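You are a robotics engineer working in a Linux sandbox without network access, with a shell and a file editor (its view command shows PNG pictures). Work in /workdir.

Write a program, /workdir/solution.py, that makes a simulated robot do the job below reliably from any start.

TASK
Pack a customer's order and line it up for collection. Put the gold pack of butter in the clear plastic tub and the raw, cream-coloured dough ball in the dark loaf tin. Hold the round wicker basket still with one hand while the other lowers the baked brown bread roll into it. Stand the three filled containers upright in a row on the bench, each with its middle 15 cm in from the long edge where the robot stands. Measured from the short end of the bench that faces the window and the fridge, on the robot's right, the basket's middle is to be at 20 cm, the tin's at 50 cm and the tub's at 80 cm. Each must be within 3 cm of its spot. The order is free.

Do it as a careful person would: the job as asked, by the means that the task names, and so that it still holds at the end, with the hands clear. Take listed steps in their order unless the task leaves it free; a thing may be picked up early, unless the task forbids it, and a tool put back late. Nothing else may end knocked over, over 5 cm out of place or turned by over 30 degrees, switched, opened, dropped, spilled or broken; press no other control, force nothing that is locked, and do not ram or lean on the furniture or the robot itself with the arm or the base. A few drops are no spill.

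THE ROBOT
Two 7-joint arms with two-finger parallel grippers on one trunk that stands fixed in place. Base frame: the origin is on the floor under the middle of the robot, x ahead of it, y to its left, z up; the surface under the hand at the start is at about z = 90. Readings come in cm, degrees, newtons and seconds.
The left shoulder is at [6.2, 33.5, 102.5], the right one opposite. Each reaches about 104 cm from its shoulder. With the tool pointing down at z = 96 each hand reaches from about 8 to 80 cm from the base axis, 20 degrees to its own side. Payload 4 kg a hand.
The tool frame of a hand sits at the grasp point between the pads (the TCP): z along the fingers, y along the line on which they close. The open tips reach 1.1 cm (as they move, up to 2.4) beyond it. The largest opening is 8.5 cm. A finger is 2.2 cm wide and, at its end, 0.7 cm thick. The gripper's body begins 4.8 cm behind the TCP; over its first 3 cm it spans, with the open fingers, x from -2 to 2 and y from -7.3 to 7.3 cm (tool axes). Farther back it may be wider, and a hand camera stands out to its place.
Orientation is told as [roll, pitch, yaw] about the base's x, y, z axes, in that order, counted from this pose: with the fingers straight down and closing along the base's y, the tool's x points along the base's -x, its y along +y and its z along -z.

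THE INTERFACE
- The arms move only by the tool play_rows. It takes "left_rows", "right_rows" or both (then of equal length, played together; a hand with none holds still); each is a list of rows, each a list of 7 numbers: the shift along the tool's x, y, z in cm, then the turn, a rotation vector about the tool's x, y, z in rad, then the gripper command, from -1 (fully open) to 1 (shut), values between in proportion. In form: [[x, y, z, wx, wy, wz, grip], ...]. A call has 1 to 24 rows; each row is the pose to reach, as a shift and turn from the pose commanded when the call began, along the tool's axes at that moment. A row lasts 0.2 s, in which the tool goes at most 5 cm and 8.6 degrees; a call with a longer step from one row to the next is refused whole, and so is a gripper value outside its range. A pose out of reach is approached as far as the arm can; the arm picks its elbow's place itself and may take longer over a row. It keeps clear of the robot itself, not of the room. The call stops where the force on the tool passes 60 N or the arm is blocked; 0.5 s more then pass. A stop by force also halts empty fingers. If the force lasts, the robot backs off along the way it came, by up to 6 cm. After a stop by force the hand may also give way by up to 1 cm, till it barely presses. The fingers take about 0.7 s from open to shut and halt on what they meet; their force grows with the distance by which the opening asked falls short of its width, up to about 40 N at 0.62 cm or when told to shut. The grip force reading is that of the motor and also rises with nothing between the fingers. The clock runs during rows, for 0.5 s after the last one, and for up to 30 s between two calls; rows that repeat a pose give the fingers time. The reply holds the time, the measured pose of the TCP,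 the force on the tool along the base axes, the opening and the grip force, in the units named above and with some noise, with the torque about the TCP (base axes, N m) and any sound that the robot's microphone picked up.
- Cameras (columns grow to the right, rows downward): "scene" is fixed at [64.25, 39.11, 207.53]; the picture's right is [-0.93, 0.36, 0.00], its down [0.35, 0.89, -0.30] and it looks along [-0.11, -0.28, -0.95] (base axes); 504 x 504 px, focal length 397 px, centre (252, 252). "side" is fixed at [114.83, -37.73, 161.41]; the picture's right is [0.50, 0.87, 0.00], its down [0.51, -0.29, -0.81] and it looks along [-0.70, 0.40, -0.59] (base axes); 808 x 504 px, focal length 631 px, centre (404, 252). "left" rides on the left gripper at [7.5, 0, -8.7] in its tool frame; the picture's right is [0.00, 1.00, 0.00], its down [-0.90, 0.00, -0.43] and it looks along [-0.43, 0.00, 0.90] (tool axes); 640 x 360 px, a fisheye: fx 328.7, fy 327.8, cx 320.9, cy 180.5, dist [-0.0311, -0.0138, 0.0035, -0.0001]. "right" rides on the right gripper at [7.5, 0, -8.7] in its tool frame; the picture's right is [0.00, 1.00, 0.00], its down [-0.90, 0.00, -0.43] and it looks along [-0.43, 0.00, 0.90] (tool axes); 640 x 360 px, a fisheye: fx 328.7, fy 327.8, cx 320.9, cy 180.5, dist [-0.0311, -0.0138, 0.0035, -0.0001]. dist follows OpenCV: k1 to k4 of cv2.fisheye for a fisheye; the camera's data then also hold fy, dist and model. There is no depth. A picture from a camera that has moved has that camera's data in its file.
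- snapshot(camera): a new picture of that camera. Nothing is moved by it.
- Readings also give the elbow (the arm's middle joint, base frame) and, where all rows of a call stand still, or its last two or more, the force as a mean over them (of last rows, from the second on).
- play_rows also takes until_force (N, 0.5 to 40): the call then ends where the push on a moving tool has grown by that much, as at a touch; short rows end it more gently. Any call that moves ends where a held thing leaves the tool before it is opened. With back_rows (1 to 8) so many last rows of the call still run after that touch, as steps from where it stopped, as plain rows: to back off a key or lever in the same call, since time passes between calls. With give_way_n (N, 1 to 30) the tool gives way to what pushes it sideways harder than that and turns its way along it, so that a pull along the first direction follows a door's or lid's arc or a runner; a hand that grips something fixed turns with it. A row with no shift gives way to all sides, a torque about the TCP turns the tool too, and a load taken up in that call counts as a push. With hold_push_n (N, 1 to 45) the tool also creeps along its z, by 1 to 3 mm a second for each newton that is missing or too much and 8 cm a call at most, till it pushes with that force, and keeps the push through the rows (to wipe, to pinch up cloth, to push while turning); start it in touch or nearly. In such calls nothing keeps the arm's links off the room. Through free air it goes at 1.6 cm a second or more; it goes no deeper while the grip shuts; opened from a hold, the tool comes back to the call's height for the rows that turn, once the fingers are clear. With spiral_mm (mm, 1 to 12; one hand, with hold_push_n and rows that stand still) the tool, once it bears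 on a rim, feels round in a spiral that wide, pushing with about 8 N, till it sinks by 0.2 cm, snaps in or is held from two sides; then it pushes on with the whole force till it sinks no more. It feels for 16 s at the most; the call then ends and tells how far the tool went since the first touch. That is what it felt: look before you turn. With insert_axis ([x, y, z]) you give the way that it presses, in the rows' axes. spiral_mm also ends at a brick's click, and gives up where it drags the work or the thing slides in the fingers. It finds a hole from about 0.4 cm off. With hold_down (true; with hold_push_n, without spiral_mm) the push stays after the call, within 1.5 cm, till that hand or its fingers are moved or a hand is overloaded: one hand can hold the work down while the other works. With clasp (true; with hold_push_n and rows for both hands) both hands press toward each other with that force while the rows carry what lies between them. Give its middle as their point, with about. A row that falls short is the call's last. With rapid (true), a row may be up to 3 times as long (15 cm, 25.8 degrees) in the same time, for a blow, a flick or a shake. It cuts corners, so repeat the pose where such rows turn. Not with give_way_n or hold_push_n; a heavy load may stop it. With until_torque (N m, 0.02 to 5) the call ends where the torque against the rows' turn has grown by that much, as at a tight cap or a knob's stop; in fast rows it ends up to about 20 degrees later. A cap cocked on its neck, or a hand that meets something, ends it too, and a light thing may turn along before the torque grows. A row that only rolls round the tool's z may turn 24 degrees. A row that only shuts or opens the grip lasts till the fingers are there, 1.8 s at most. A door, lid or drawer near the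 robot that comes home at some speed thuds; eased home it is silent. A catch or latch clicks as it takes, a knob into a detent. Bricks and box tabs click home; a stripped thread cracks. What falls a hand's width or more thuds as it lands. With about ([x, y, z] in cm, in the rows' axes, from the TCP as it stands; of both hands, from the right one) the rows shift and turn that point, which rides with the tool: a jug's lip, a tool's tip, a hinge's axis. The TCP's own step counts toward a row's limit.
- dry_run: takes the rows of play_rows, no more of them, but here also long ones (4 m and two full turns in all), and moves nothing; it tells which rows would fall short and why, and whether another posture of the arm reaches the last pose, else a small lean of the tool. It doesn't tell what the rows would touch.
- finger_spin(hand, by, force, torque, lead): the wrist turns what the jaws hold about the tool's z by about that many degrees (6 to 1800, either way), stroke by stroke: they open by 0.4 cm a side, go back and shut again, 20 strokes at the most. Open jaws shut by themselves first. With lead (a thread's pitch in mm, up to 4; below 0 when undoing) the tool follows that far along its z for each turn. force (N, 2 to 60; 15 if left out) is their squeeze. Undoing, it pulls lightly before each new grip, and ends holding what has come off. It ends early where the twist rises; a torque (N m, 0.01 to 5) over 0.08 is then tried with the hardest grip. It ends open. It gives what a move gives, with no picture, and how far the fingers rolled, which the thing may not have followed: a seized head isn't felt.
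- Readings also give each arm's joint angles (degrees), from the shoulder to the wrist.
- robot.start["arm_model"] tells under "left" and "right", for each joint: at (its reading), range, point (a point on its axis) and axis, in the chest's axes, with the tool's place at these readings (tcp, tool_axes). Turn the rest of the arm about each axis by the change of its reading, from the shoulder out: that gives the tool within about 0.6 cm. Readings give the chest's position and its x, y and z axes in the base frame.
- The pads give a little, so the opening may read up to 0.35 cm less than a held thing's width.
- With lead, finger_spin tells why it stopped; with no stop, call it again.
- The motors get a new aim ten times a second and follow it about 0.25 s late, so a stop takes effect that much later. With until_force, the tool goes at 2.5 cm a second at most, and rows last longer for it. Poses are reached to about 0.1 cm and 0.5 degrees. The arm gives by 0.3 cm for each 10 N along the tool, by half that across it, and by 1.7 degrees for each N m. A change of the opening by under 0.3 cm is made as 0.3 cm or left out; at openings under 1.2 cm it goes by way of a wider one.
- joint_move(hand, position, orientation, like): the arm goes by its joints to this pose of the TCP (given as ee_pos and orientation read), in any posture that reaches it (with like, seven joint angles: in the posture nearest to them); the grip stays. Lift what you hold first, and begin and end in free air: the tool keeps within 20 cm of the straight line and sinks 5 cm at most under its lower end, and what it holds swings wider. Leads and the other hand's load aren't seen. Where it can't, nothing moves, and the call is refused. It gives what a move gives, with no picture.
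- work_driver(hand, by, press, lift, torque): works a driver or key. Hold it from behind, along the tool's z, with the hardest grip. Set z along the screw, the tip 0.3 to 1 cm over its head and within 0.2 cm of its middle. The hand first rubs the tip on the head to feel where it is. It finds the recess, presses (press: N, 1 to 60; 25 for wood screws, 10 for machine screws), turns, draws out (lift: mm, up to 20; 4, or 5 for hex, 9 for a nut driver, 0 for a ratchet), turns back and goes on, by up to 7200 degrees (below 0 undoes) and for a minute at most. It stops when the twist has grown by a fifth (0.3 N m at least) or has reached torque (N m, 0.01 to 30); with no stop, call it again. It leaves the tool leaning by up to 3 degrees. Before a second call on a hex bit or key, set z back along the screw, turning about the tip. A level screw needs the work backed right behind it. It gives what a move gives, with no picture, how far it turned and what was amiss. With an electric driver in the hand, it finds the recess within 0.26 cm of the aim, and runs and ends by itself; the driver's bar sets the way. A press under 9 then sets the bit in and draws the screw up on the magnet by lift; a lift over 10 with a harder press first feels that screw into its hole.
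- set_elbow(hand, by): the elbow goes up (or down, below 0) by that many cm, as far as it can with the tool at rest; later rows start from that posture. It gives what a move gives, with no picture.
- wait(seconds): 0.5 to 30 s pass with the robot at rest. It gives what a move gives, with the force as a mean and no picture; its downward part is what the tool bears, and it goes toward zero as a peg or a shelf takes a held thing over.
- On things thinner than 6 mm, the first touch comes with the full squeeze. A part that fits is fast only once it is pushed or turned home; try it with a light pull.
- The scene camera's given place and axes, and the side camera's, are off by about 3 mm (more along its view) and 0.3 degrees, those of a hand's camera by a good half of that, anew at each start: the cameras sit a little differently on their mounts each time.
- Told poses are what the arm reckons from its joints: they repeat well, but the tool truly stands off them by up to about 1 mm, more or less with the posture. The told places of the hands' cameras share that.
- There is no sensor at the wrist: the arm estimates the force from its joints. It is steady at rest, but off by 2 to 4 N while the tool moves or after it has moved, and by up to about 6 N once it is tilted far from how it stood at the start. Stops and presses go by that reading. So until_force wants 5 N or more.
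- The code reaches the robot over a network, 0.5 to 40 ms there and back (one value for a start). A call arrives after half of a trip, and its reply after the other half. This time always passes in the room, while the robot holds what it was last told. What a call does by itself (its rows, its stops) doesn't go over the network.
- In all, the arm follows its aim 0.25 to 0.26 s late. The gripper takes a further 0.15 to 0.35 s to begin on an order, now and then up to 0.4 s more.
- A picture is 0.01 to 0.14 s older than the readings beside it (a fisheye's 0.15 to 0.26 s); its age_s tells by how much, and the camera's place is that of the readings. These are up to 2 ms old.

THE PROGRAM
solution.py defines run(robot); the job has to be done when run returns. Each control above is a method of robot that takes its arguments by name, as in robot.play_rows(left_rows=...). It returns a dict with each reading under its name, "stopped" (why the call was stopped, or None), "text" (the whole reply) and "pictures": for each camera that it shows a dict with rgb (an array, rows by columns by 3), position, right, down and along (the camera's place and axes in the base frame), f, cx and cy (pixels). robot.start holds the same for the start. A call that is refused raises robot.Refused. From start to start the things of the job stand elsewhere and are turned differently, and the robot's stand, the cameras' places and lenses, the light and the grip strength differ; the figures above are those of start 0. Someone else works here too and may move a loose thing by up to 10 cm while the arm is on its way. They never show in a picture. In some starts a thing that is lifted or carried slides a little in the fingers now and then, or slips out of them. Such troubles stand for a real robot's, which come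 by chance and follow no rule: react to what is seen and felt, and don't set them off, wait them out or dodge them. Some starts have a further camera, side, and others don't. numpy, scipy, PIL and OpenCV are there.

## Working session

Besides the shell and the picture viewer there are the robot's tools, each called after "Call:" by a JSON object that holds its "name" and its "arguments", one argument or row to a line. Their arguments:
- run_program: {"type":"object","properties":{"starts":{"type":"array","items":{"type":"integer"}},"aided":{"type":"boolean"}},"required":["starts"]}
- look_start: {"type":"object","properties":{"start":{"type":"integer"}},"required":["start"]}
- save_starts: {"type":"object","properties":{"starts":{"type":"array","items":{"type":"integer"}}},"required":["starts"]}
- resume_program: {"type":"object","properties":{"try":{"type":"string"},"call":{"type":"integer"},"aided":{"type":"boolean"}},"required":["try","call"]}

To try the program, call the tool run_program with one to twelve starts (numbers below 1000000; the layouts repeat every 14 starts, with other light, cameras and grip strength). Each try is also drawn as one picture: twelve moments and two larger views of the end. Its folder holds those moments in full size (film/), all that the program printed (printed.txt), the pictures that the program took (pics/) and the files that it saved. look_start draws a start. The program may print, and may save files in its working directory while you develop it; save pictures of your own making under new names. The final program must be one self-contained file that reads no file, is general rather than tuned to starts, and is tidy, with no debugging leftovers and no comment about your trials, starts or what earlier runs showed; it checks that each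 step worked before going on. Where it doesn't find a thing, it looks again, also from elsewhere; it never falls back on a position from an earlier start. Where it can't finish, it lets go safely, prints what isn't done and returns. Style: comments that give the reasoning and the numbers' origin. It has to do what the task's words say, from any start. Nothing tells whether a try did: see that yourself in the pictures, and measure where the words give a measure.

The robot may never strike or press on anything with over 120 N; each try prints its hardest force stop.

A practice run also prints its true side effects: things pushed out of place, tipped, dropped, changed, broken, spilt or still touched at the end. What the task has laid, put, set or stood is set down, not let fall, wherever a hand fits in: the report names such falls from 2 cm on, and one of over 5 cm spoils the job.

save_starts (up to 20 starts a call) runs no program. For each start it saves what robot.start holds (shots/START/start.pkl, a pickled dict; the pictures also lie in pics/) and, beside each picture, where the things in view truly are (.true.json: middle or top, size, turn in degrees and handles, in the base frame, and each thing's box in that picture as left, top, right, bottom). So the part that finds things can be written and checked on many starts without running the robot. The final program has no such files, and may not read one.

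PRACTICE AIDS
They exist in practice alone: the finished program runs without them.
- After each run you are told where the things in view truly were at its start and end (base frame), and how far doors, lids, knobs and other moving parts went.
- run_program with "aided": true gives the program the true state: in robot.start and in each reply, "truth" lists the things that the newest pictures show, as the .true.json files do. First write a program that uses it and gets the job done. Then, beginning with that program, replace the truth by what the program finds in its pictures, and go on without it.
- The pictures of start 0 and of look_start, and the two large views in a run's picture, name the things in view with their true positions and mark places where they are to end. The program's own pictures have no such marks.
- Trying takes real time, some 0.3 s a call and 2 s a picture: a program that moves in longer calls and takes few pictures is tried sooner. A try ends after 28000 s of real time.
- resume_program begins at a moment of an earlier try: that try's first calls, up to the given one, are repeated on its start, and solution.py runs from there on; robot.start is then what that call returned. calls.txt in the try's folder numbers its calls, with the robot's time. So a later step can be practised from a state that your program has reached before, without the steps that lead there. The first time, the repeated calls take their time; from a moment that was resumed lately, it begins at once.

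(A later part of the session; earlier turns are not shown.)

```bash
cd /workdir && ls -dt runs/* && wc -l src/* dev/* && cat dev/mk.sh && cat src/p0_head.py
```

```text
runs/009_start1
runs/006_start0
runs/005_start0
runs/004_start0
runs/003_start0
runs/002_start0
  166 src/p0_head.py
  218 src/p1_arm.py
  315 src/p2_plan.py
  130 src/p4_job.py
   70 dev/base.py
   23 dev/cam.py
   12 dev/dbg1.py
   17 dev/e1.py
   35 dev/e2.py
   18 dev/e3.py
   39 dev/e4.py
   32 dev/e5.py
   13 dev/log.py
    7 dev/mk.sh
   43 dev/plan_test.py
   21 dev/s1.py
   42 dev/stub.py
   10 dev/v1.py
   11 dev/v2.py
   13 dev/v3.py
   18 dev/v4.py
 1253 total
cd /workdir
case $1 in
 stub) cat src/p0_head.py src/p1_arm.py src/p2_plan.py dev/stub.py src/p4_job.py dev/log.py > solution.py;;
 dev) cat src/p0_head.py src/p1_arm.py src/p3_sight.py src/p2_plan.py src/p4_job.py dev/log.py dev/rec.py > solution.py;;
 final) cat src/p0_head.py src/p1_arm.py src/p3_sight.py src/p2_plan.py src/p4_job.py > solution.py;;
esac
python3 -c "import ast;ast.parse(open('solution.py').read())"; wc -l solution.py
"""Pack an order (butter in the tub, dough in the tin, roll in the basket) and line it up.

The program goes round one loop: look at the bench, plan the next step that is possible with room
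to spare, look at its things from close by, do the step, and look again. No step relies on an
earlier one having worked, so a thing that was moved or has slipped is simply dealt with anew.

Lengths are in cm, angles in degrees, forces in N, places in the robot's base frame.
"""
from dataclasses import dataclass, replace

import cv2
import numpy as np
from scipy import ndimage
from scipy.spatial.distance import cdist
from scipy.spatial.transform import Rotation

# ------------------------------------------------------------------------------------------------
# The job and its things
# ------------------------------------------------------------------------------------------------

BENCH_Z = 90.0                                          # from the robot's description
CONTENT = {"basket": "roll", "tin": "dough", "tub": "butter"}
FROM_END = {"basket": 20.0, "tin": 50.0, "tub": 80.0}   # from the task
FROM_EDGE = 15.0                                        # from the task
ON_SPOT = 1.6       # the task allows 3 cm; the rest is left for errors of the cameras
FLOOR = 0.7         # thickness of a container's bottom
CLUTTER_TOP = BENCH_Z + 4.7     # other things on the bench are taken to be as tall as a rolling pin
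UP = np.array([0.0, 0.0, 1.0])


@dataclass(frozen=True)
class Shape:
    """A thing's measured body: a rectangle with rounded corners, drawn up to its height."""
    half: tuple         # half length and half width
    corner: float       # radius of the corners
    height: float
    wall: float = 0.0   # containers: thickness at the rim
    flare: float = 0.0  # containers: slope of the wall
    pinch: float = 0.0  # containers: lean of the fingers at which it hangs level from its rim
    squeeze: float = 0.0    # contents: the opening that is asked for to hold it
    dome: float = 0.0       # contents: radius by which the upper edge is rounded


SHAPES = {
    "basket": Shape((8.8, 8.8), 8.8, 6.3, wall=0.8, flare=15, pinch=15),
    # The tin's rolled rim is a hinge between the pads; it stops sagging where the outer
    # fingertip meets the wall, some 10 degrees beyond the wall's own slope.
    "tin": Shape((12.5, 6.5), 1.5, 7.0, wall=1.0, flare=13, pinch=22),
    "tub": Shape((8.8, 8.1), 3.0, 10.0, wall=1.7, flare=8, pinch=8),
    # 0.4 cm less than its width gives about 20 N, eight times its weight.
    "butter": Shape((5.0, 3.1), 0.2, 4.0, squeeze=5.8),
    # These openings stay under the 7 N that dent soft food. Dough yields, so it needs more.
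    "roll": Shape((4.45, 4.45), 4.45, 5.4, squeeze=6.6, dome=3.0),
    "dough": Shape((4.7, 4.2), 4.2, 4.8, squeeze=6.0, dome=2.5),
}
SOFT = ("roll", "dough")


def heading(angle):
    """Unit vectors in the bench's plane, as (..., 3)."""
    angle = np.radians(angle)
    return np.stack([np.cos(angle), np.sin(angle), np.zeros_like(angle)], -1)


def turn(axis, angle):
    """Rotation matrices about unit axes."""
    return Rotation.from_rotvec(np.radians(angle)[..., None] * np.asarray(axis)).as_matrix()


def wrap(angle, period=360.0):
    return (angle + period / 2) % period - period / 2


def rounded_box(x, y, half, corner):
    """Signed distance to a rounded rectangle round the origin, negative inside."""
    dx, dy = np.abs(x) - half[0] + corner, np.abs(y) - half[1] + corner
    outside = np.hypot(np.maximum(dx, 0), np.maximum(dy, 0))
    return outside + np.minimum(np.maximum(dx, dy), 0) - corner


def outline(half, corner, spacing):
    """Evenly spaced points on a rounded rectangle and their outward normals."""
    normals = heading(np.concatenate([np.linspace(a, a + 90, 24) for a in (0, 90, 180, 270)]))[:, :2]
    signs = np.repeat([[1, 1], [-1, 1], [-1, -1], [1, -1]], 24, axis=0)
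    points = signs * (np.array(half) - corner) + corner * normals
    loop = np.hstack([points, normals])[list(range(96)) + [0]]
    along = np.r_[0, np.cumsum(np.linalg.norm(np.diff(loop[:, :2], axis=0), axis=1))]
    at = np.linspace(0, along[-1], max(8, round(along[-1] / spacing)), endpoint=False)
    even = np.stack([np.interp(at, along, column) for column in loop.T], -1)
    return even[:, :2], even[:, 2:]


def slab(side, above):
    """Distance to an upright body, from the distances beside it and above it."""
    return (np.hypot(np.maximum(side, 0), np.maximum(above, 0))
            + np.minimum(np.maximum(side, above), 0))


@dataclass(frozen=True)
class Thing:
    name: str
    x: float
    y: float
    yaw: float = 0.0            # direction of its length
    foot: float = BENCH_Z

    @property
    def shape(self):
        return SHAPES[self.name]

    @property
    def base(self):
        return np.array([self.x, self.y, self.foot])

    @property
    def axes(self):
        return turn(UP, self.yaw)

    def apart(self, other):
        return float(np.hypot(self.x - other.x, self.y - other.y))

    def beside(self, points):
        """Distance of points from its outline as seen from above."""
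        local = (points - self.base) @ self.axes
        return rounded_box(local[..., 0], local[..., 1], self.shape.half, self.shape.corner)

    def distance(self, points):
        """Distance of points from its body; a container counts as its wall alone."""
        shape, side, up = self.shape, self.beside(points), points[..., 2] - self.foot
        if not shape.wall:
            return slab(side + shape.dome, up - shape.height + shape.dome) - shape.dome
        sin, cos = np.sin(np.radians(shape.flare)), np.cos(np.radians(shape.flare))
        side, up = side + shape.wall / 2, up - shape.height + shape.wall / 2
        return np.hypot(side * cos - up * sin, np.maximum(side * sin + up * cos, 0)) - shape.wall / 2

    def hull(self):
        """Points round its bottom, its middle and its top."""
        shape = self.shape
        points, normals = outline(shape.half, shape.corner, 2.0)
        taper = np.tan(np.radians(shape.flare)) * shape.height
        rings = [np.c_[points - inset * normals, np.full(len(points), part * shape.height)]
                 for part, inset in ((0, taper), (0.5, taper / 2), (1, shape.dome * 0.7))]
        return np.vstack(rings) @ self.axes.T + self.base

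    def holds(self, item):
        return self.beside(item.base) < -3.0    # a content's least half width


@dataclass(frozen=True)
class Bench:
    corner: np.ndarray      # the near corner on the robot's right
    yaw: float              # direction from the near edge into the bench

    def inside(self, points):
        """How far points lie inside the two edges that are within the robot's reach."""
        return ((points - self.corner) @ turn(UP, self.yaw))[..., :2].min(-1)

    def spot(self, name):
        x, y, _ = self.corner + turn(UP, self.yaw) @ [FROM_EDGE, FROM_END[name], 0]
        return Thing(name, x, y, self.yaw)


class Setback(Exception):
    """A step can't go on as planned; the bench has to be looked at again."""
```

```bash
cd /workdir && cat src/p1_arm.py
```

```text
# ------------------------------------------------------------------------------------------------
# The arms
# ------------------------------------------------------------------------------------------------

WIDEST = 8.5                                    # the gripper's largest opening
UPPER_ARM, FOREARM, HAND = 42.1, 31.4, 30.9     # joint to joint in the robot's arm model
STRAIGHT_DOWN = np.diag([-1.0, 1.0, -1.0])      # the tool's axes at orientation [0, 0, 0]
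TRAVEL_Z = BENCH_Z + 16.0       # the fingertips then pass 3.5 cm over the tub, the tallest thing
PADS = 12                       # the first so many of hand_balls() are the finger pads


@dataclass(frozen=True)
class Pose:
    """Place (..., 3) and axes (..., 3, 3) of a tool; one pose or an array of them."""
    at: np.ndarray
    axes: np.ndarray

    def __getitem__(self, index):
        return Pose(self.at[index], self.axes[index])

    def __len__(self):
        return len(self.at)

    def raised(self, by):
        return Pose(self.at + np.asarray(by)[..., None] * UP, self.axes)

    def backed(self, by):
        return Pose(self.at - np.asarray(by)[..., None] * self.axes[..., 2], self.axes)

    def hover(self):
        """Drawn back along the fingers to the travelling height, and far enough for an overview."""
        return self.backed(np.maximum(13.0, (self.at[..., 2] - TRAVEL_Z) / self.axes[..., 2, 2]))

    def carried(self, start, end):
        """The pose that keeps its hold on a thing which goes from start to end."""
        spin = end.axes @ start.axes.T
        return Pose(end.base + (self.at - start.base) @ spin.T, spin @ self.axes)

    def points(self, local):
        return self.at[..., None, :] + local @ np.swapaxes(self.axes, -1, -2)

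    def local(self, points):
        return (points - self.at) @ self.axes


def stacked(poses):
    return Pose(np.stack([pose.at for pose in poses]), np.stack([pose.axes for pose in poses]))


def pitched(yaw, pitch):
    """Tool axes with both fingers equally high; a positive pitch lowers the camera's side."""
    return turn(UP, yaw) @ turn([0, 1, 0], -np.asarray(pitch)) @ STRAIGHT_DOWN


def tip_reach(opening):
    """How far the fingertips stand beyond the TCP: they swing on 5.7 cm links, 1.1 to 2.4 cm."""
    return np.sqrt(5.7 ** 2 - (opening / 2 - 0.6) ** 2) - 3.27


def hand_balls(opening):
    """Balls (middles, radii) that cover the hand, in tool axes; measured from its outline."""
    tip, pad = tip_reach(opening), opening / 2 + 0.6
    knuckle = np.array([pad + 1.4, tip - 4.7])
    crank = np.array([5.4 + 0.08 * opening, -6.3 - 0.27 * opening])
    sides = (-1, 1)
    balls = [(0.5 * a, b * pad, tip - z, 0.65) for a in sides for b in sides for z in (0.6, 1.8, 3.0)]
    for y, z in np.linspace(knuckle, crank, 3):
        balls += [(0.8 * a, b * y, z, 1.05) for a in sides for b in sides]
    for b in sides:
        balls += [(0, 1.5 * b, -6.8, 2.0),          # palm
                  (7.9, 0.8 * b, -9.7, 1.95),       # camera
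                  (5.8, 2.4 * b, -16.5, 2.4),       # housing on the wrist
                  (-4.4, 0, -10.2 + b, 1.75)]       # box opposite the camera
    balls += [(5, 0, -11.5, 1.5), (0, 0, -12, 3.9)] + [(0, 0, z, 4.8) for z in (-17, -22, -27, -31)]
    balls = np.array(balls, float)
    return balls[:, :3], balls[:, 3]


class Arm:
    """One arm: what it reaches, and its moves in the base frame."""

    def __init__(self, robot, name):
        self.robot, self.name = robot, name
        self.side = 1 if name == "left" else -1
        joints = robot.start["arm_model"][name]["point"]
        self.shoulder = np.array([*joints[0][:2], joints[1][2]]) + robot.start["chest position"]
        self.reply = robot.start
        self.asked = WIDEST
        # At rest the hand is by its shoulder, out of the other's way, and looks over the bench.
        self.rest = Pose(self.shoulder + [24.0, self.side * 4.0, 19.0], pitched(self.side * 35.0, 0))

    def read(self, key):
        return self.reply[f"{self.name}_{key}"]

    @property
    def pose(self):
        axes = Rotation.from_euler("xyz", self.read("orientation"), degrees=True).as_matrix()
        return Pose(np.array(self.read("ee_pos"), float), axes @ STRAIGHT_DOWN)

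    def posture(self, pose):
        """With the elbow up: the wrist's bearing and distance, the forearm's direction, and the
        last joint's twist, counted from the gap in its range."""
        reach = pose.at - HAND * pose.axes[..., 2] - self.shoulder
        far = np.linalg.norm(reach, axis=-1)
        bearing = np.degrees(np.arctan2(reach[..., 1], reach[..., 0]))
        cosine = (far ** 2 + FOREARM ** 2 - UPPER_ARM ** 2) / (2 * far * FOREARM)
        rise = (np.arcsin(reach[..., 2] / far) - np.arccos(np.clip(cosine, -1, 1)))[..., None]
        forearm = np.cos(rise) * heading(bearing) + np.sin(rise) * UP
        hinge = np.cross(forearm, pose.axes[..., 2])
        twist = np.arctan2(-(hinge * pose.axes[..., 0]).sum(-1), (hinge * pose.axes[..., 1]).sum(-1))
        return bearing, far, forearm, self.side * np.degrees(twist) % 360

    def slack(self, pose):
        """Room to the ends of the joints' ranges, as cm at the tool; negative is out of reach.

        The elbow is straight at 73.5 cm and folded at 24 cm, the wrist bends by 117 degrees and
        the last joint stops 5 degrees short of its gap. A margin is kept from each."""
        _, far, forearm, twist = self.posture(pose)
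        bend = np.degrees(np.arccos(np.clip((forearm * pose.axes[..., 2]).sum(-1), -1, 1)))
        return np.min([72.0 - far, far - 28.0, (112 - bend) / 3, (bend - 20) / 3,
                       (160 - np.abs(twist - 180)) / 4], axis=0)

    def balls(self, pose, opening):
        """Balls that cover the hand, the forearm and the upper arm at one pose."""
        middles, radii = hand_balls(opening)
        wrist = pose.at - HAND * pose.axes[:, 2]
        elbow = wrist - FOREARM * self.posture(pose)[2]
        links = np.vstack([np.linspace(wrist, elbow, 6), np.linspace(elbow, self.shoulder, 7)])
        return np.vstack([pose.points(middles), links]), np.r_[radii, np.full(len(links), 7.0)]

    def yaw_and_lean(self, pose):
        """Split the tool's axes into a yaw, taken the way round that the last joint can go, and a
        lean (rotation vector) that follows it."""
        along = pose.axes[:, 2]
        axis = np.cross(-UP, along)
        lean = axis / max(np.linalg.norm(axis), 1e-9) * np.arccos(np.clip(-along[2], -1, 1))
        across = Rotation.from_rotvec(-lean).apply(pose.axes[:, 1])
        bearing, _, _, twist = self.posture(pose)
        about = bearing + self.side * twist
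        return about + wrap(np.degrees(np.arctan2(-across[0], across[1])) - about), lean

    def between(self, start, end, level=False, via=None, step=3.5):
        """Poses from start to end in steps that a row may take. With level, the lean turns along
        with the yaw, so that a held thing stays as level as it was."""
        (yaw0, lean0), (yaw1, lean1) = self.yaw_and_lean(start), self.yaw_and_lean(end)
        if level:
            lean0, lean1 = turn(UP, -yaw0) @ lean0, turn(UP, -yaw1) @ lean1
        corners = np.array([start.at, (start.at + end.at) / 2 if via is None else via, end.at])
        along = np.r_[0, np.cumsum(np.linalg.norm(np.diff(corners, axis=0), axis=1) + 1e-6)]
        angle = abs(yaw1 - yaw0) + np.degrees(np.linalg.norm(lean1 - lean0))
        count = int(max(along[-1] / step, angle / 7.0)) + 1     # a row may turn by 8.6 degrees
        part = np.arange(1, count + 1) / count
        at = np.stack([np.interp(part * along[-1], along, column) for column in corners.T], -1)
        yaws = turn(UP, yaw0 + part * (yaw1 - yaw0))
        leans = Rotation.from_rotvec(lean0 + part[:, None] * (lean1 - lean0)).as_matrix()
        return Pose(at, (yaws @ leans if level else leans @ yaws) @ STRAIGHT_DOWN)

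    def play(self, steps, **options):
        """Play rows of (shift, turn); the reason comes back if the call was stopped."""
        grip = 1 - 2 * self.asked / WIDEST
        rows = [[*map(float, step), grip] for step in steps]
        self.reply = self.robot.play_rows(**{f"{self.name}_rows": rows}, **options)
        return self.reply["stopped"]

    def follow(self, path, **options):
        for first in range(0, len(path), 24):       # a call takes 24 rows
            now, part = self.pose, path[first:first + 24]
            turns = Rotation.from_matrix(now.axes.T @ part.axes).as_rotvec()
            steps = np.c_[now.local(part.at), turns]
            # Where the arm fell short, the way on from there is longer than a row may be.
            if np.linalg.norm(steps[0, :3]) > 4.9 or np.linalg.norm(steps[0, 3:]) > 0.148:
                return "the arm fell short"
            stopped = self.play(steps, **options)
            if stopped:
                return stopped
        return None

    def move(self, end, level=False, via=None, step=3.5):
        """Go to a pose through free air, and make sure of being there."""
        for _ in range(3):
            stopped = self.follow(self.between(self.pose, end, level, via, step))
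            if stopped and stopped != "the arm fell short":
                raise Setback(stopped)
            via, now = None, self.pose
            askew = np.degrees(Rotation.from_matrix(now.axes.T @ end.axes).magnitude())
            if np.linalg.norm(now.at - end.at) < 0.8 and askew < 2.5:
                return
        raise Setback(f"the {self.name} hand doesn't get to its pose")

    def feel(self, end, force):
        """Go straight to a pose until something pushes back; gives the distance left to go."""
        stopped = self.follow(self.between(self.pose, end, step=0.9), until_force=force)
        if stopped and "left the tool" in stopped:
            raise Setback(stopped)
        return float(np.linalg.norm(self.pose.at - end.at))

    def grip(self, opening, keep_tips=False):
        """Set the fingers and give them time. With keep_tips the hand draws back by as much as
        the closing fingers lengthen, so that they don't press their thing into the bench."""
        back = tip_reach(opening) - tip_reach(self.asked) if keep_tips else 0.0
        self.asked = opening
        self.play([[0, 0, -back * part, 0, 0, 0] for part in (0.3, 0.7, 1, 1, 1, 1)])
        return self.read("opening")

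    def withdraw(self):
        """Draw the empty hand back along its fingers, up to the travelling height."""
        now = self.pose
        if now.at[2] < TRAVEL_Z - 1:
            back = now.backed((now.at[2] - TRAVEL_Z) / now.axes[2, 2])
            self.follow(self.between(now, back, step=2.0))

    def travel(self, end, opening=WIDEST):
        """Take the empty hand over everything on the bench to a pose that is as high."""
        self.withdraw()
        self.asked = opening
        self.move(end)
```

```bash
cd /workdir && cat src/p2_plan.py
```

```text
# ------------------------------------------------------------------------------------------------
# Planning: which hand takes a thing how, and along which way
# ------------------------------------------------------------------------------------------------

RIM_GAP = 1.15          # between the open pads and a rim
BUTTER_OPENING = 7.8    # 0.8 cm on either side of the pack
BUTTER_RELEASE = 6.8    # wider than this, the finger links jam in the tub


def open_for(name):
    if name in CONTENT:
        return SHAPES[name].wall + 2 * RIM_GAP
    return BUTTER_OPENING if name == "butter" else WIDEST


def open_after(name):
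    return BUTTER_RELEASE if name == "butter" else open_for(name)


def held_opening(name):
    return SHAPES[name].wall or SHAPES[name].squeeze


def rim_grips(thing):
    """Poses that pinch a container's wall, and a cost for each. The pads lie flat on the wall; the
    hand may swing sideways along it, which adds reach and makes room."""
    shape = thing.shape
    if thing.name == "basket":
        places = [(a, shape.half[0], 0, 0) for a in range(0, 360, 20)]
    else:
        places = [(a, shape.half[1], 0, 0) for a in (90, 270)]
        if thing.name == "tub":
            places += [(a, shape.half[0], 0, 0) for a in (0, 180)]
        else:   # off its middle the tin hangs askew, but dough in it may leave no other place
            places += [(a, shape.half[1], s, 2.5) for a in (90, 270) for s in (-7.5, 7.5)]
    options = [(*place, swing, flip) for place in places
               for swing in (0, -15, 15, -30, 30, -40, 40) for flip in (1, -1)]
    angle, out, along, cost, swing, flip = np.array(options, float).T
    normal, tangent = heading(thing.yaw + angle), heading(thing.yaw + angle + 90)
    at = (thing.base + normal * (out - shape.wall / 2)[:, None] + tangent * along[:, None]
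          + UP * (shape.height - 0.5))
    sin, cos = np.sin(np.radians(shape.pinch)), np.cos(np.radians(shape.pinch))
    across = normal * cos - UP * sin
    fingers = np.einsum("nij,nj->ni", turn(across, swing), -UP * cos - normal * sin)
    across = across * flip[:, None]
    return Pose(at, np.stack([np.cross(across, fingers), across, fingers], -1)), cost + (swing / 35) ** 2


def item_grips(thing, yaws, pitches):
    """Poses that take a content from above, closing across the given yaws."""
    yaw, pitch = (grid.ravel() for grid in np.meshgrid(yaws, pitches))
    if thing.name in SOFT:
        # Soft things are widest 1.7 cm up, so the open fingers' lower corners go to 0.5 cm.
        lean = np.radians(np.abs(pitch))
        height = 0.5 + tip_reach(WIDEST) * np.cos(lean) + 1.1 * np.sin(lean)
    else:
        # By its upper half only: the finger links then stay high, where the tub is wide.
        height = np.full(len(yaw), thing.shape.height - 0.1)
    return Pose(thing.base + height[:, None] * UP, pitched(yaw, pitch)), yaw, pitch


def closed_on(name, pose):
    """Where the hand is once it has closed at this pose (see Arm.grip)."""
    return pose.backed(tip_reach(SHAPES[name].squeeze) - tip_reach(WIDEST)) if name in SOFT else pose


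@dataclass(frozen=True)
class Step:
    """One thing carried by one hand."""
    arm: Arm
    thing: Thing
    pick: Pose
    goal: Thing
    place: Pose
    merit: float
    into: Thing = None      # the container that it goes into
    helper: Arm = None      # the hand that holds this container still,
    hold: Pose = None       # and where

    def following(self, into, hold):
        """The same step for the container as it has been seen since."""
        goal = replace(self.goal, x=into.x, y=into.y, yaw=self.goal.yaw + into.yaw - self.into.yaw)
        return replace(self, into=into, hold=hold, goal=goal, place=self.place.carried(self.into, into))


class Planner:
    """Judges poses and ways by the room round them, for one state of the bench."""

    def __init__(self, arms, bench, things, clutter, margin):
        self.arms, self.bench, self.things, self.clutter = arms, bench, things, clutter
        self.margin = margin        # the least room that is accepted

    def after(self, moved):
        """The planner for the bench as it is once this thing, with what it holds, has moved."""
        things = {**self.things, moved.name: moved}
        if self.filled(moved.name):
            item = self.things[CONTENT[moved.name]]
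            things[item.name] = replace(item, x=moved.x, y=moved.y)
        return Planner(self.arms, self.bench, things, self.clutter, self.margin)

    def filled(self, name):
        item = self.things.get(CONTENT.get(name))
        return item is not None and name in self.things and self.things[name].holds(item)

    def placed(self, name, within=ON_SPOT):
        return name in self.things and self.things[name].apart(self.bench.spot(name)) < within

    def load(self, name):
        return (name, CONTENT[name]) if self.filled(name) else (name,)

    def room(self, points, skip=(), other=None):
        """Distance of points from the things, the clutter and the other arm's balls."""
        # Clutter is mostly lower than assumed, and its map is coarse: it counts for 1 cm less.
        room = slab(self.clutter.distance(points), points[..., 2] - CLUTTER_TOP) + 1.0
        for thing in self.things.values():
            if thing.name not in skip:
                room = np.minimum(room, thing.distance(points))
        if other is not None:
            gaps = cdist(points.reshape(-1, 3), other[0]) - other[1]
            room = np.minimum(room, gaps.min(-1).reshape(room.shape) - 0.8)     # extra care
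        return room

    def hand_room(self, poses, opening, touched, skip=(), other=None):
        """Least room round the hand at each pose. It is meant to be close to the touched things,
        so its pads may meet them and the rest has only to miss them."""
        middles, radii = hand_balls(opening)
        points = poses.points(middles)
        room = self.room(points, (*skip, *(thing.name for thing in touched)), other) - radii
        body, radii = points[..., PADS:, :], radii[PADS:]
        close = np.min([body[..., 2] - BENCH_Z] + [thing.distance(body) for thing in touched], axis=0)
        return np.minimum(room.min(-1), (close - radii).min(-1) + 1.3)

    def merit(self, arm, poses, opening, touched, skip=(), other=None):
        """How good poses are to come to and leave along the fingers; -inf where they won't do."""
        slack = np.minimum(arm.slack(poses), arm.slack(poses.hover()))
        merit, able = np.full(len(poses), -np.inf), np.flatnonzero(slack > 0)
        if len(able):
            way = stacked([poses[able].backed(by) for by in (0, 2, 4, 7, 10)])
            room = self.hand_room(way, opening, touched, skip, other).min(0)
            crossing = np.maximum(0, -arm.side * poses.at[able, 1])     # into the other arm's half
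            merit[able] = np.where(room < self.margin, -np.inf, np.minimum(room, 3.0)
                                   + 0.4 * np.minimum(slack[able], 3.0) - crossing / 40)
        return merit

    def way(self, step, start=None):
        """The lowest clear way for a step, as (lifted pose, corner or None, pose over the goal).
        A thing that is carried low comes to no harm if it slips."""
        arm, name = step.arm, step.thing.name
        pick = closed_on(name, step.pick)
        hull, skip = pick.local(step.thing.hull()), self.load(name)
        start = pick if start is None else start
        other = step.helper and step.helper.balls(step.hold, held_opening(step.into.name))

        def room(poses):
            hand = self.hand_room(poses, held_opening(name), (), skip, other)
            return np.minimum(hand, self.room(poses.points(hull), skip, other).min(-1))

        chord = step.place.at - start.at
        aside = np.cross(UP, chord) / max(np.hypot(*chord[:2]), 1e-6)
        least = step.into.shape.height + 1.5 if step.into else 0
        for lift in sorted({max(lift, least) for lift in (1.5, 4.0, 6.5, 9.0, 12.0)}):
            high = start.raised(max(0, pick.at[2] + lift - (step.thing.foot - BENCH_Z) - start.at[2]))
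            over = step.place.raised(lift - (step.goal.foot - BENCH_Z))
            if step.helper:     # come down on a slant, from the side away from the holding hand
                over = Pose(over.at + 0.25 * (step.into.base - step.hold.at) * [1, 1, 0], over.axes)
            enough = min(1.2, room(high) - 0.1, max(room(over) - 0.1, self.margin))
            for offset in (0, -5, 5, -10, 10, -16, 16):
                via = (high.at + over.at) / 2 + offset * aside if offset else None
                path = arm.between(high, over, level=True, via=via, step=1.5)
                if (room(path).min() >= enough and arm.slack(path).min() > -1.0
                        and (via is None or self.bench.inside(via) > 8)):
                    return high, via, over
        return None

    def best(self, steps):
        """The best of the steps that has a way; those far down the list aren't worth the time."""
        steps = sorted(steps, key=lambda step: -step.merit)[:12]
        return next((step for step in steps if self.way(step)), None)

    def free(self, goal, gap):
        hull = goal.hull()
        return (self.room(hull, self.load(goal.name)).min() > gap and self.bench.inside(hull).min() > 0
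                and all(thing.beside(goal.base) > 0 and goal.beside(thing.base) > 0
                        for thing in self.things.values() if thing.name not in self.load(goal.name)))

    def shift(self, spot):
        """Carry a container by its rim to a spot, and stand it square to the bench."""
        thing, steps = self.things[spot.name], []
        grips, cost = rim_grips(thing)
        square = wrap(spot.yaw - thing.yaw, 180 if thing.name == "tin" else 90)
        turns = {"basket": (0, -30, 30), "tin": (square, 0), "tub": (square, 0)}[thing.name]
        for arm in self.arms:
            picks = self.merit(arm, grips, open_for(thing.name), [thing]) - cost
            able = np.flatnonzero(picks > -np.inf)
            for rank, by in enumerate(turns):
                goal = replace(spot, yaw=thing.yaw + by)
                if not (len(able) and self.free(goal, max(self.margin, 0.6))):
                    continue
                places = grips[able].carried(thing, goal)
                merits = picks[able] - 1.5 * rank + self.merit(
                    arm, places, open_for(thing.name), [goal], self.load(thing.name))
                for n in np.argsort(-merits)[:8]:
                    pick, place = grips[able[n]], places[n]
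                    turned = arm.yaw_and_lean(place)[0] - arm.yaw_and_lean(pick)[0]
                    # Not the long way round the last joint's gap.
                    if merits[n] > -np.inf and abs(turned - by) < 90:
                        steps.append(Step(arm, thing, pick, goal, place, merits[n]))
        return self.best(steps)

    def transfers(self, arm, goal, yaws, into=None, other=None):
        """Steps that take a content to a goal, with the hand at one of these yaws there."""
        thing = self.things[goal.name]
        # The tub has no room for a hand that leans much.
        pitches = np.arange(-16, 17, 8) if into and into.name == "tub" else np.arange(-40, 41, 8)
        across = (0, 180) if thing.name == "butter" else np.arange(0, 360, 15)
        picks, pick_yaw, pick_pitch = item_grips(thing, thing.yaw + np.array(across), pitches)
        places, place_yaw, place_pitch = item_grips(goal, yaws, pitches)
        first = self.merit(arm, picks, open_for(thing.name), [thing], other=other)
        if thing.name == "dough":   # across its narrow side, which just fits between the fingers
            first -= (wrap(pick_yaw - thing.yaw, 180) / 30) ** 2
        places = closed_on(thing.name, places)
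        last = self.merit(arm, places, open_after(thing.name), [into] if into else [],
                          (thing.name,), other)
        # Butter has to come down as level as it lay; a soft lump settles by itself.
        tipped = np.abs(pick_pitch[:, None] - place_pitch)
        twists = arm.posture(picks)[3][:, None] - arm.posture(places)[3]
        merits = (first[:, None] + last - (pick_pitch[:, None] / 35) ** 2 - tipped / 12
                  - np.abs(twists) / 120)
        merits[tipped > (16 if thing.name in SOFT else 0)] = -np.inf
        steps = []
        for i, k in zip(*np.unravel_index(np.argsort(-merits, axis=None)[:12], merits.shape)):
            if merits[i, k] > -np.inf:
                laid = replace(goal, yaw=thing.yaw + place_yaw[k] - pick_yaw[i])
                steps.append(Step(arm, thing, picks[i], laid, places[k], merits[i, k], into))
        return steps

    def lay(self, spot):
        """Lay a content on the bench at a spot."""
        yaws = self.things[spot.name].yaw + np.arange(0, 360, 30)
        steps = [step for arm in self.arms for step in self.transfers(arm, spot, yaws)]
        return self.best([step for step in steps if self.free(step.goal, 2.0)])

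    def fill(self, name):
        """Put a container's content into it."""
        into = self.things[name]
        goal = Thing(CONTENT[name], into.x, into.y, foot=BENCH_Z + FLOOR)
        if name != "basket":
            # The open hand fits into the tin and the tub only with its width along their length.
            yaws = into.yaw + np.array([90, 270])
            return self.best([step for arm in self.arms
                              for step in self.transfers(arm, goal, yaws, into)])
        steps = []
        grips, cost = rim_grips(into)
        for helper, arm in (self.arms, self.arms[::-1]):
            holds = self.merit(helper, grips, open_for(name), [into]) - cost / 2
            # The holding hand keeps to its own side of the basket, so the arms don't cross.
            wrists = grips.backed(HAND).at - into.base
            toward = (helper.shoulder - arm.shoulder) / np.linalg.norm(helper.shoulder - arm.shoulder)
            holds[wrists @ toward < 5] = -np.inf
            for n in np.argsort(-holds)[:10]:
                if holds[n] > -np.inf:
                    other = helper.balls(grips[n], into.shape.wall)
                    steps += [replace(step, helper=helper, hold=grips[n], merit=step.merit + holds[n])
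                              for step in self.transfers(arm, goal, np.arange(0, 360, 20), into, other)[:3]]
        return self.best(steps)

    def useful(self):
        """A step that does a part of the job, if one is possible now."""
        known = [name for name in CONTENT if name in self.things]
        empty = [name for name in known if CONTENT[name] in self.things and not self.filled(name)]
        step = self.fill("basket") if "basket" in empty else None
        for name in known:
            if not step and not self.placed(name):
                step = self.shift(self.bench.spot(name))
                # An empty basket may only go where both hands get at it.
                if step and name == "basket" and name in empty and not self.after(step.goal).fill(name):
                    step = None
        for name in empty:
            # Dough lies where the tin is pinched, so the tin is filled at its spot.
            if not step and (name == "tub" or name == "tin" and self.placed(name)):
                step = self.fill(name)
        return step

    def free_spots(self, name):
        """Free places near a thing, nearest first and well apart, off the others' spots."""
        thing, spots = self.things[name], []
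        others = [self.bench.spot(other) for other in CONTENT if other != name]
        for far in (7, 11, 15, 20, 26):
            for angle in range(0, 360, 30):
                x, y, _ = thing.base + far * heading(angle)
                spot = replace(thing, x=x, y=y, foot=BENCH_Z)
                hull = spot.hull()
                if (self.free(spot, 3.0) and self.bench.inside(hull).min() > 3
                        and all(other.beside(hull).min() > 2.5 for other in others)
                        and all(spot.apart(taken) > 7 for taken in spots)):
                    spots.append(spot)
        return spots

    def making_room(self):
        """The shortest move of a thing out of the way after which a useful step is possible."""
        packed = [CONTENT[name] for name in CONTENT if self.filled(name)]
        spots = [spot for name in self.things if name not in packed
                 and not (self.filled(name) and self.placed(name)) for spot in self.free_spots(name)]

        def effort(spot):   # handling does a soft thing no good, and a placed container is done
            return (spot.apart(self.things[spot.name]) + 6 * (spot.name in SOFT)
                    + 20 * (spot.name in CONTENT and self.placed(spot.name)))

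        for spot in sorted(spots, key=effort):
            step = self.shift(spot) if spot.name in CONTENT else self.lay(spot)
            if step and self.after(step.goal).useful():
                return step
        return None
```

```bash
cd /workdir && cat src/p4_job.py dev/stub.py dev/log.py dev/cam.py
```

```text
# ------------------------------------------------------------------------------------------------
# Doing the job
# ------------------------------------------------------------------------------------------------

MOST_ROUNDS = 30    # the job takes six to eight steps when nothing goes wrong
TOUCH = 8.0         # twice the error of the force reading


class Job:
    def __init__(self, robot):
        self.arms = (Arm(robot, "left"), Arm(robot, "right"))
        self.sight = Sight(robot, self.arms)

    def planner(self, margin=0.3):
        sight = self.sight
        return Planner(self.arms, sight.bench, sight.things, sight.clutter, margin)

    def undone(self, within=ON_SPOT):
        planner = self.planner()
        return ([f"the {CONTENT[name]} is not in the {name}" for name in CONTENT if not planner.filled(name)]
                + [f"the {name} is not on its spot" for name in CONTENT if not planner.placed(name, within)])

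    def next_step(self):
        for margin in (1.0, 0.3):       # a tight fit only where nothing else is left
            planner = self.planner(margin)
            step = planner.useful() or planner.making_room()
            if step:
                return step
        return None

    def rest(self):
        for arm in self.arms:
            arm.withdraw()
        for arm in self.arms:
            if np.linalg.norm(arm.pose.at - arm.rest.at) > 2:
                arm.travel(arm.rest)

    def aimed(self, arm, thing, pose):
        """Look at a thing from where the hand is; gives it and the pose, both corrected."""
        seen = self.sight.inspect(arm, thing)
        if seen is None:
            raise Setback(f"the {thing.name} is not where it was")
        if seen.apart(thing) > 2.0 or abs(seen.yaw - thing.yaw) > 12:
            raise Setback(f"the {thing.name} stands otherwise than was planned for")
        return seen, pose.carried(thing, seen)

    def take(self, arm, thing, pose):
        """Come down on a thing and close the fingers on it."""
        name = thing.name
        arm.travel(pose.hover(), open_for(name))
        thing, pose = self.aimed(arm, thing, pose)
        arm.move(pose.backed(6.0), step=2.0)
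        thing, pose = self.aimed(arm, thing, pose)
        if arm.feel(pose, TOUCH) > 0.7:
            raise Setback(f"the hand met something on its way to the {name}")
        opening = arm.grip(0.0 if name in CONTENT else thing.shape.squeeze, keep_tips=name in SOFT)
        if name not in SOFT:    # a soft thing doesn't stop the fingers; it is checked once lifted
            width = thing.shape.wall or 2 * thing.shape.half[1]
            if not width - 0.45 < opening < width + 0.6:
                raise Setback(f"the fingers closed to {opening} cm, not on the {name}")
        return thing, pose

    def let_go(self, arm, name):
        arm.grip(open_after(name))
        arm.withdraw()

    def set_down(self, arm, name, place):
        """Lower what is held until it stands; False if it meets something too high for that."""
        if name in SOFT:
            # It creeps down in the grip by about 0.5 cm, and a firm touch would dent it.
            return arm.feel(place.raised(0.4), 6.0) < 2.0
        return arm.feel(place.raised(-0.25), TOUCH) < 1.6

    def carry(self, step):
        arm, name = step.arm, step.thing.name
        if step.into:
            looker, pose = (step.helper, step.hold) if step.helper else (arm, step.place)
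            if step.helper:
                into, hold = self.take(looker, step.into, pose)
            else:
                looker.travel(pose.hover())
                into, hold = self.aimed(looker, step.into, pose)[0], None
            step = step.following(into, hold)
        thing, pick = self.take(arm, step.thing, step.pick)
        step = replace(step, thing=thing, pick=pick)
        way = self.planner().way(step)
        if way is None:
            raise Setback(f"there is no way for the {name}")
        high, via, over = way
        arm.move(high, step=1.5)
        if name not in CONTENT and not self.sight.in_hand(arm, name):
            raise Setback(f"the {name} didn't come along")
        arm.move(over, level=True, via=via, step=2.5)
        if step.into and not step.helper:
            into, over = self.aimed(arm, step.into, over)
            step = step.following(into, None)
            arm.move(over, step=1.5)
        if not self.set_down(arm, name, step.place):
            raise Setback(f"the {name} met something on its way down")
        self.let_go(arm, name)
        arm.move(step.place.hover())
        self.sight.expect(self.planner().after(step.goal).things)
        self.sight.inspect(arm, step.goal)
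        if step.helper:
            self.let_go(step.helper, step.into.name)

    def run(self):
        self.sight.survey()
        for _ in range(MOST_ROUNDS):
            self.rest()
            self.sight.update()
            if not self.undone():
                break
            step = self.next_step()
            if step is None:
                break
            try:
                self.carry(step)
            except Setback as reason:
                print(f"Trying anew: {reason}.")
                for arm in self.arms:
                    if arm.pose.at[2] < TRAVEL_Z - 1 or arm.asked < WIDEST:
                        arm.grip(max(arm.asked, open_after(step.thing.name if arm is step.arm else "basket")))
        self.rest()
        for what in self.undone(3.0):
            print(f"Not done: {what}.")


def run(robot):
    Job(robot).run()
import pickle
N={'butter pack':'butter','dough tub':'tub','dough ball':'dough','loaf tin':'tin','proving basket':'basket','bread roll':'roll'}
def true_things(L):
    T={}
    for t in L:
        if t['name'] in N:
            n=N[t['name']]; yaw=t.get('yaw',0)
            if n=='dough':
                c=np.array(t['corners']); a,b=c[0]-c[2],c[1]-c[3]; v=a if np.linalg.norm(a)>np.linalg.norm(b) else b; yaw=np.degrees(np.arctan2(v[1],v[0]))
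            T[n]=Thing(n,t['centre'][0],t['centre'][1],float(yaw))
    return T
class TrueClutter:
    def __init__(s,b): s.b=b
    def distance(s,p):
        q=p-s.b.corner; x,y=q[...,0],q[...,1]
        return np.min([rounded_box(x-70.2,y-33.2,(27.5,2),1.5),rounded_box(x-51.4,y-64.1,(7,5.5),1),rounded_box(x-20,y-100.7,(6,3.3),2),rounded_box(x-33,y-125,(4.5,4.5),4.5),rounded_box(x-53,y-107.8,(7,4.5),1)],axis=0)
class Sight:
    def __init__(s,robot,arms):
        s.robot=robot; s.arms=arms; s.things=true_things(robot.start['truth']); d=s.things['dough']
        s.bench=Bench(np.array([d.x-48.2,d.y-43.1,90.]),0.); s.clutter=TrueClutter(s.bench); s.n=0
    def snap(s,cam,tag,name=None):
        r=s.robot.snapshot(camera=cam); s.n+=1
        p=dict(r['pictures'][cam]); p['png']=cv2.imencode('.png',p.pop('rgb'))[1]
        pickle.dump(dict(pic=p,cam=cam,tag=tag,name=name,truth=r['truth'],bench=s.bench.corner,prior={k:(t.x,t.y,t.yaw) for k,t in s.things.items()},
            arms={a.name:(a.pose.at,a.pose.axes,a.read('opening'),a.read('elbow')) for a in s.arms}),open('d%03d.pkl'%s.n,'wb'))
        T=true_things(r['truth'])
        for k,t in T.items():
            if t.apart(s.things[k])>1.5 and tag!='held': print('   seen elsewhere',tag,k,round(t.x,1),round(t.y,1),round(t.yaw),'was',round(s.things[k].x,1),round(s.things[k].y,1),round(s.things[k].yaw))
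        return T
    def survey(s):
        for a in s.arms:
            for y,yaw in ((16,0),(34,25)):
                a.travel(Pose(np.array([40.,a.side*y,123.]),pitched(a.side*yaw,0))); s.snap(a.name,'survey')
            a.travel(a.rest)
    def update(s): s.things={**s.things,**s.snap('scene','update')}
    def inspect(s,arm,thing):
        t=s.snap(arm.name,'inspect',thing.name).get(thing.name)
        if t is None: return None
        t=replace(t,yaw=thing.yaw if t.name in('roll','basket') else thing.yaw+wrap(t.yaw-thing.yaw,180),foot=thing.foot); s.things={**s.things,t.name:t}; return t
    def in_hand(s,arm,name):
        t=s.snap(arm.name,'held',name)[name]; return np.hypot(t.x-arm.pose.at[0],t.y-arm.pose.at[1])<3
    def expect(s,things): s.things=things
def _desc(st):
    f=lambda a,p:'(%.0f %.0f y%.0f l%.0f)'%(p.at[0],p.at[1],a.yaw_and_lean(p)[0],np.degrees(np.linalg.norm(a.yaw_and_lean(p)[1])))
    return '%s %s%s %s>%s m%.1f'%(st.arm.name[0],st.thing.name,'>'+st.into.name if st.into else '',f(st.arm,st.pick),f(st.arm,st.place),st.merit)+(' hold'+f(st.helper,st.hold) if st.helper else '')
_carry=Job.carry
def _c(s,step):
    print('STEP',_desc(step)); _carry(s,step)
Job.carry=_c
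_play=Arm.play
def _p(s,steps,**o):
    r=_play(s,steps,**o)
    print('  .',s.reply['time'],s.name[0],len(steps),s.read('ee_pos'),'F',s.read('wrist_force'),'o',s.read('opening'),s.read('finger_force'),'J',[round(j) for j in s.read('joint angles')],o or '',r or '',[(k,v) for k,v in s.reply.items() if 'sound' in k or 'heard' in k] or '')
    return r
Arm.play=_p
import numpy as np, cv2, json, glob, pickle
def load(png):
    d=json.load(open(png[:-4]+'.json')); d['rgb']=cv2.imread(png)[:,:,::-1].copy(); return d
def project(c,P):
    P=np.asarray(P,float); q=(P-np.array(c['position']))@np.array([c['right'],c['down'],c['along']]).T
    if c.get('model')=='fisheye':
        r=np.hypot(q[...,0],q[...,1]); t=np.arctan2(r,q[...,2]); k=c['dist']; t2=t*t
        s=t*(1+t2*(k[0]+t2*(k[1]+t2*(k[2]+t2*k[3]))))/np.maximum(r,1e-9)
        return np.stack([c['cx']+c['f']*s*q[...,0],c['cy']+c['fy']*s*q[...,1]],-1)
    return np.stack([c['cx']+c['f']*q[...,0]/q[...,2],c['cy']+c['f']*q[...,1]/q[...,2]],-1)
def plane(c,o,u,v,ur,vr,s):
    U,V=np.meshgrid(np.arange(*ur,s),np.arange(*vr,s))
    P=np.array(o)+U[...,None]*np.array(u)+V[...,None]*np.array(v)
    m=project(c,P).astype(np.float32)
    return cv2.remap(c['rgb'],m[...,0],m[...,1],cv2.INTER_CUBIC)
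def grid(im,ur,vr,s,step=2):
    im=im.copy(); o=im.copy()
    for a in np.arange(np.ceil(ur[0]/step)*step,ur[1],step):
        x=int(round((a-ur[0])/s)); cv2.line(o,(x,0),(x,9999),(0,0,255) if a else (255,0,0),1); cv2.putText(im,'%g'%a,(x+2,10),0,.35,(0,255,0))
    for a in np.arange(np.ceil(vr[0]/step)*step,vr[1],step):
        y=int(round((a-vr[0])/s)); cv2.line(o,(0,y),(9999,y),(0,0,255) if a else (255,0,0),1); cv2.putText(im,'%g'%a,(0,y-2),0,.35,(0,255,0))
    return cv2.addWeighted(im,.75,o,.25,0)
def save(p,im): cv2.imwrite(p,im[:,:,::-1])
```

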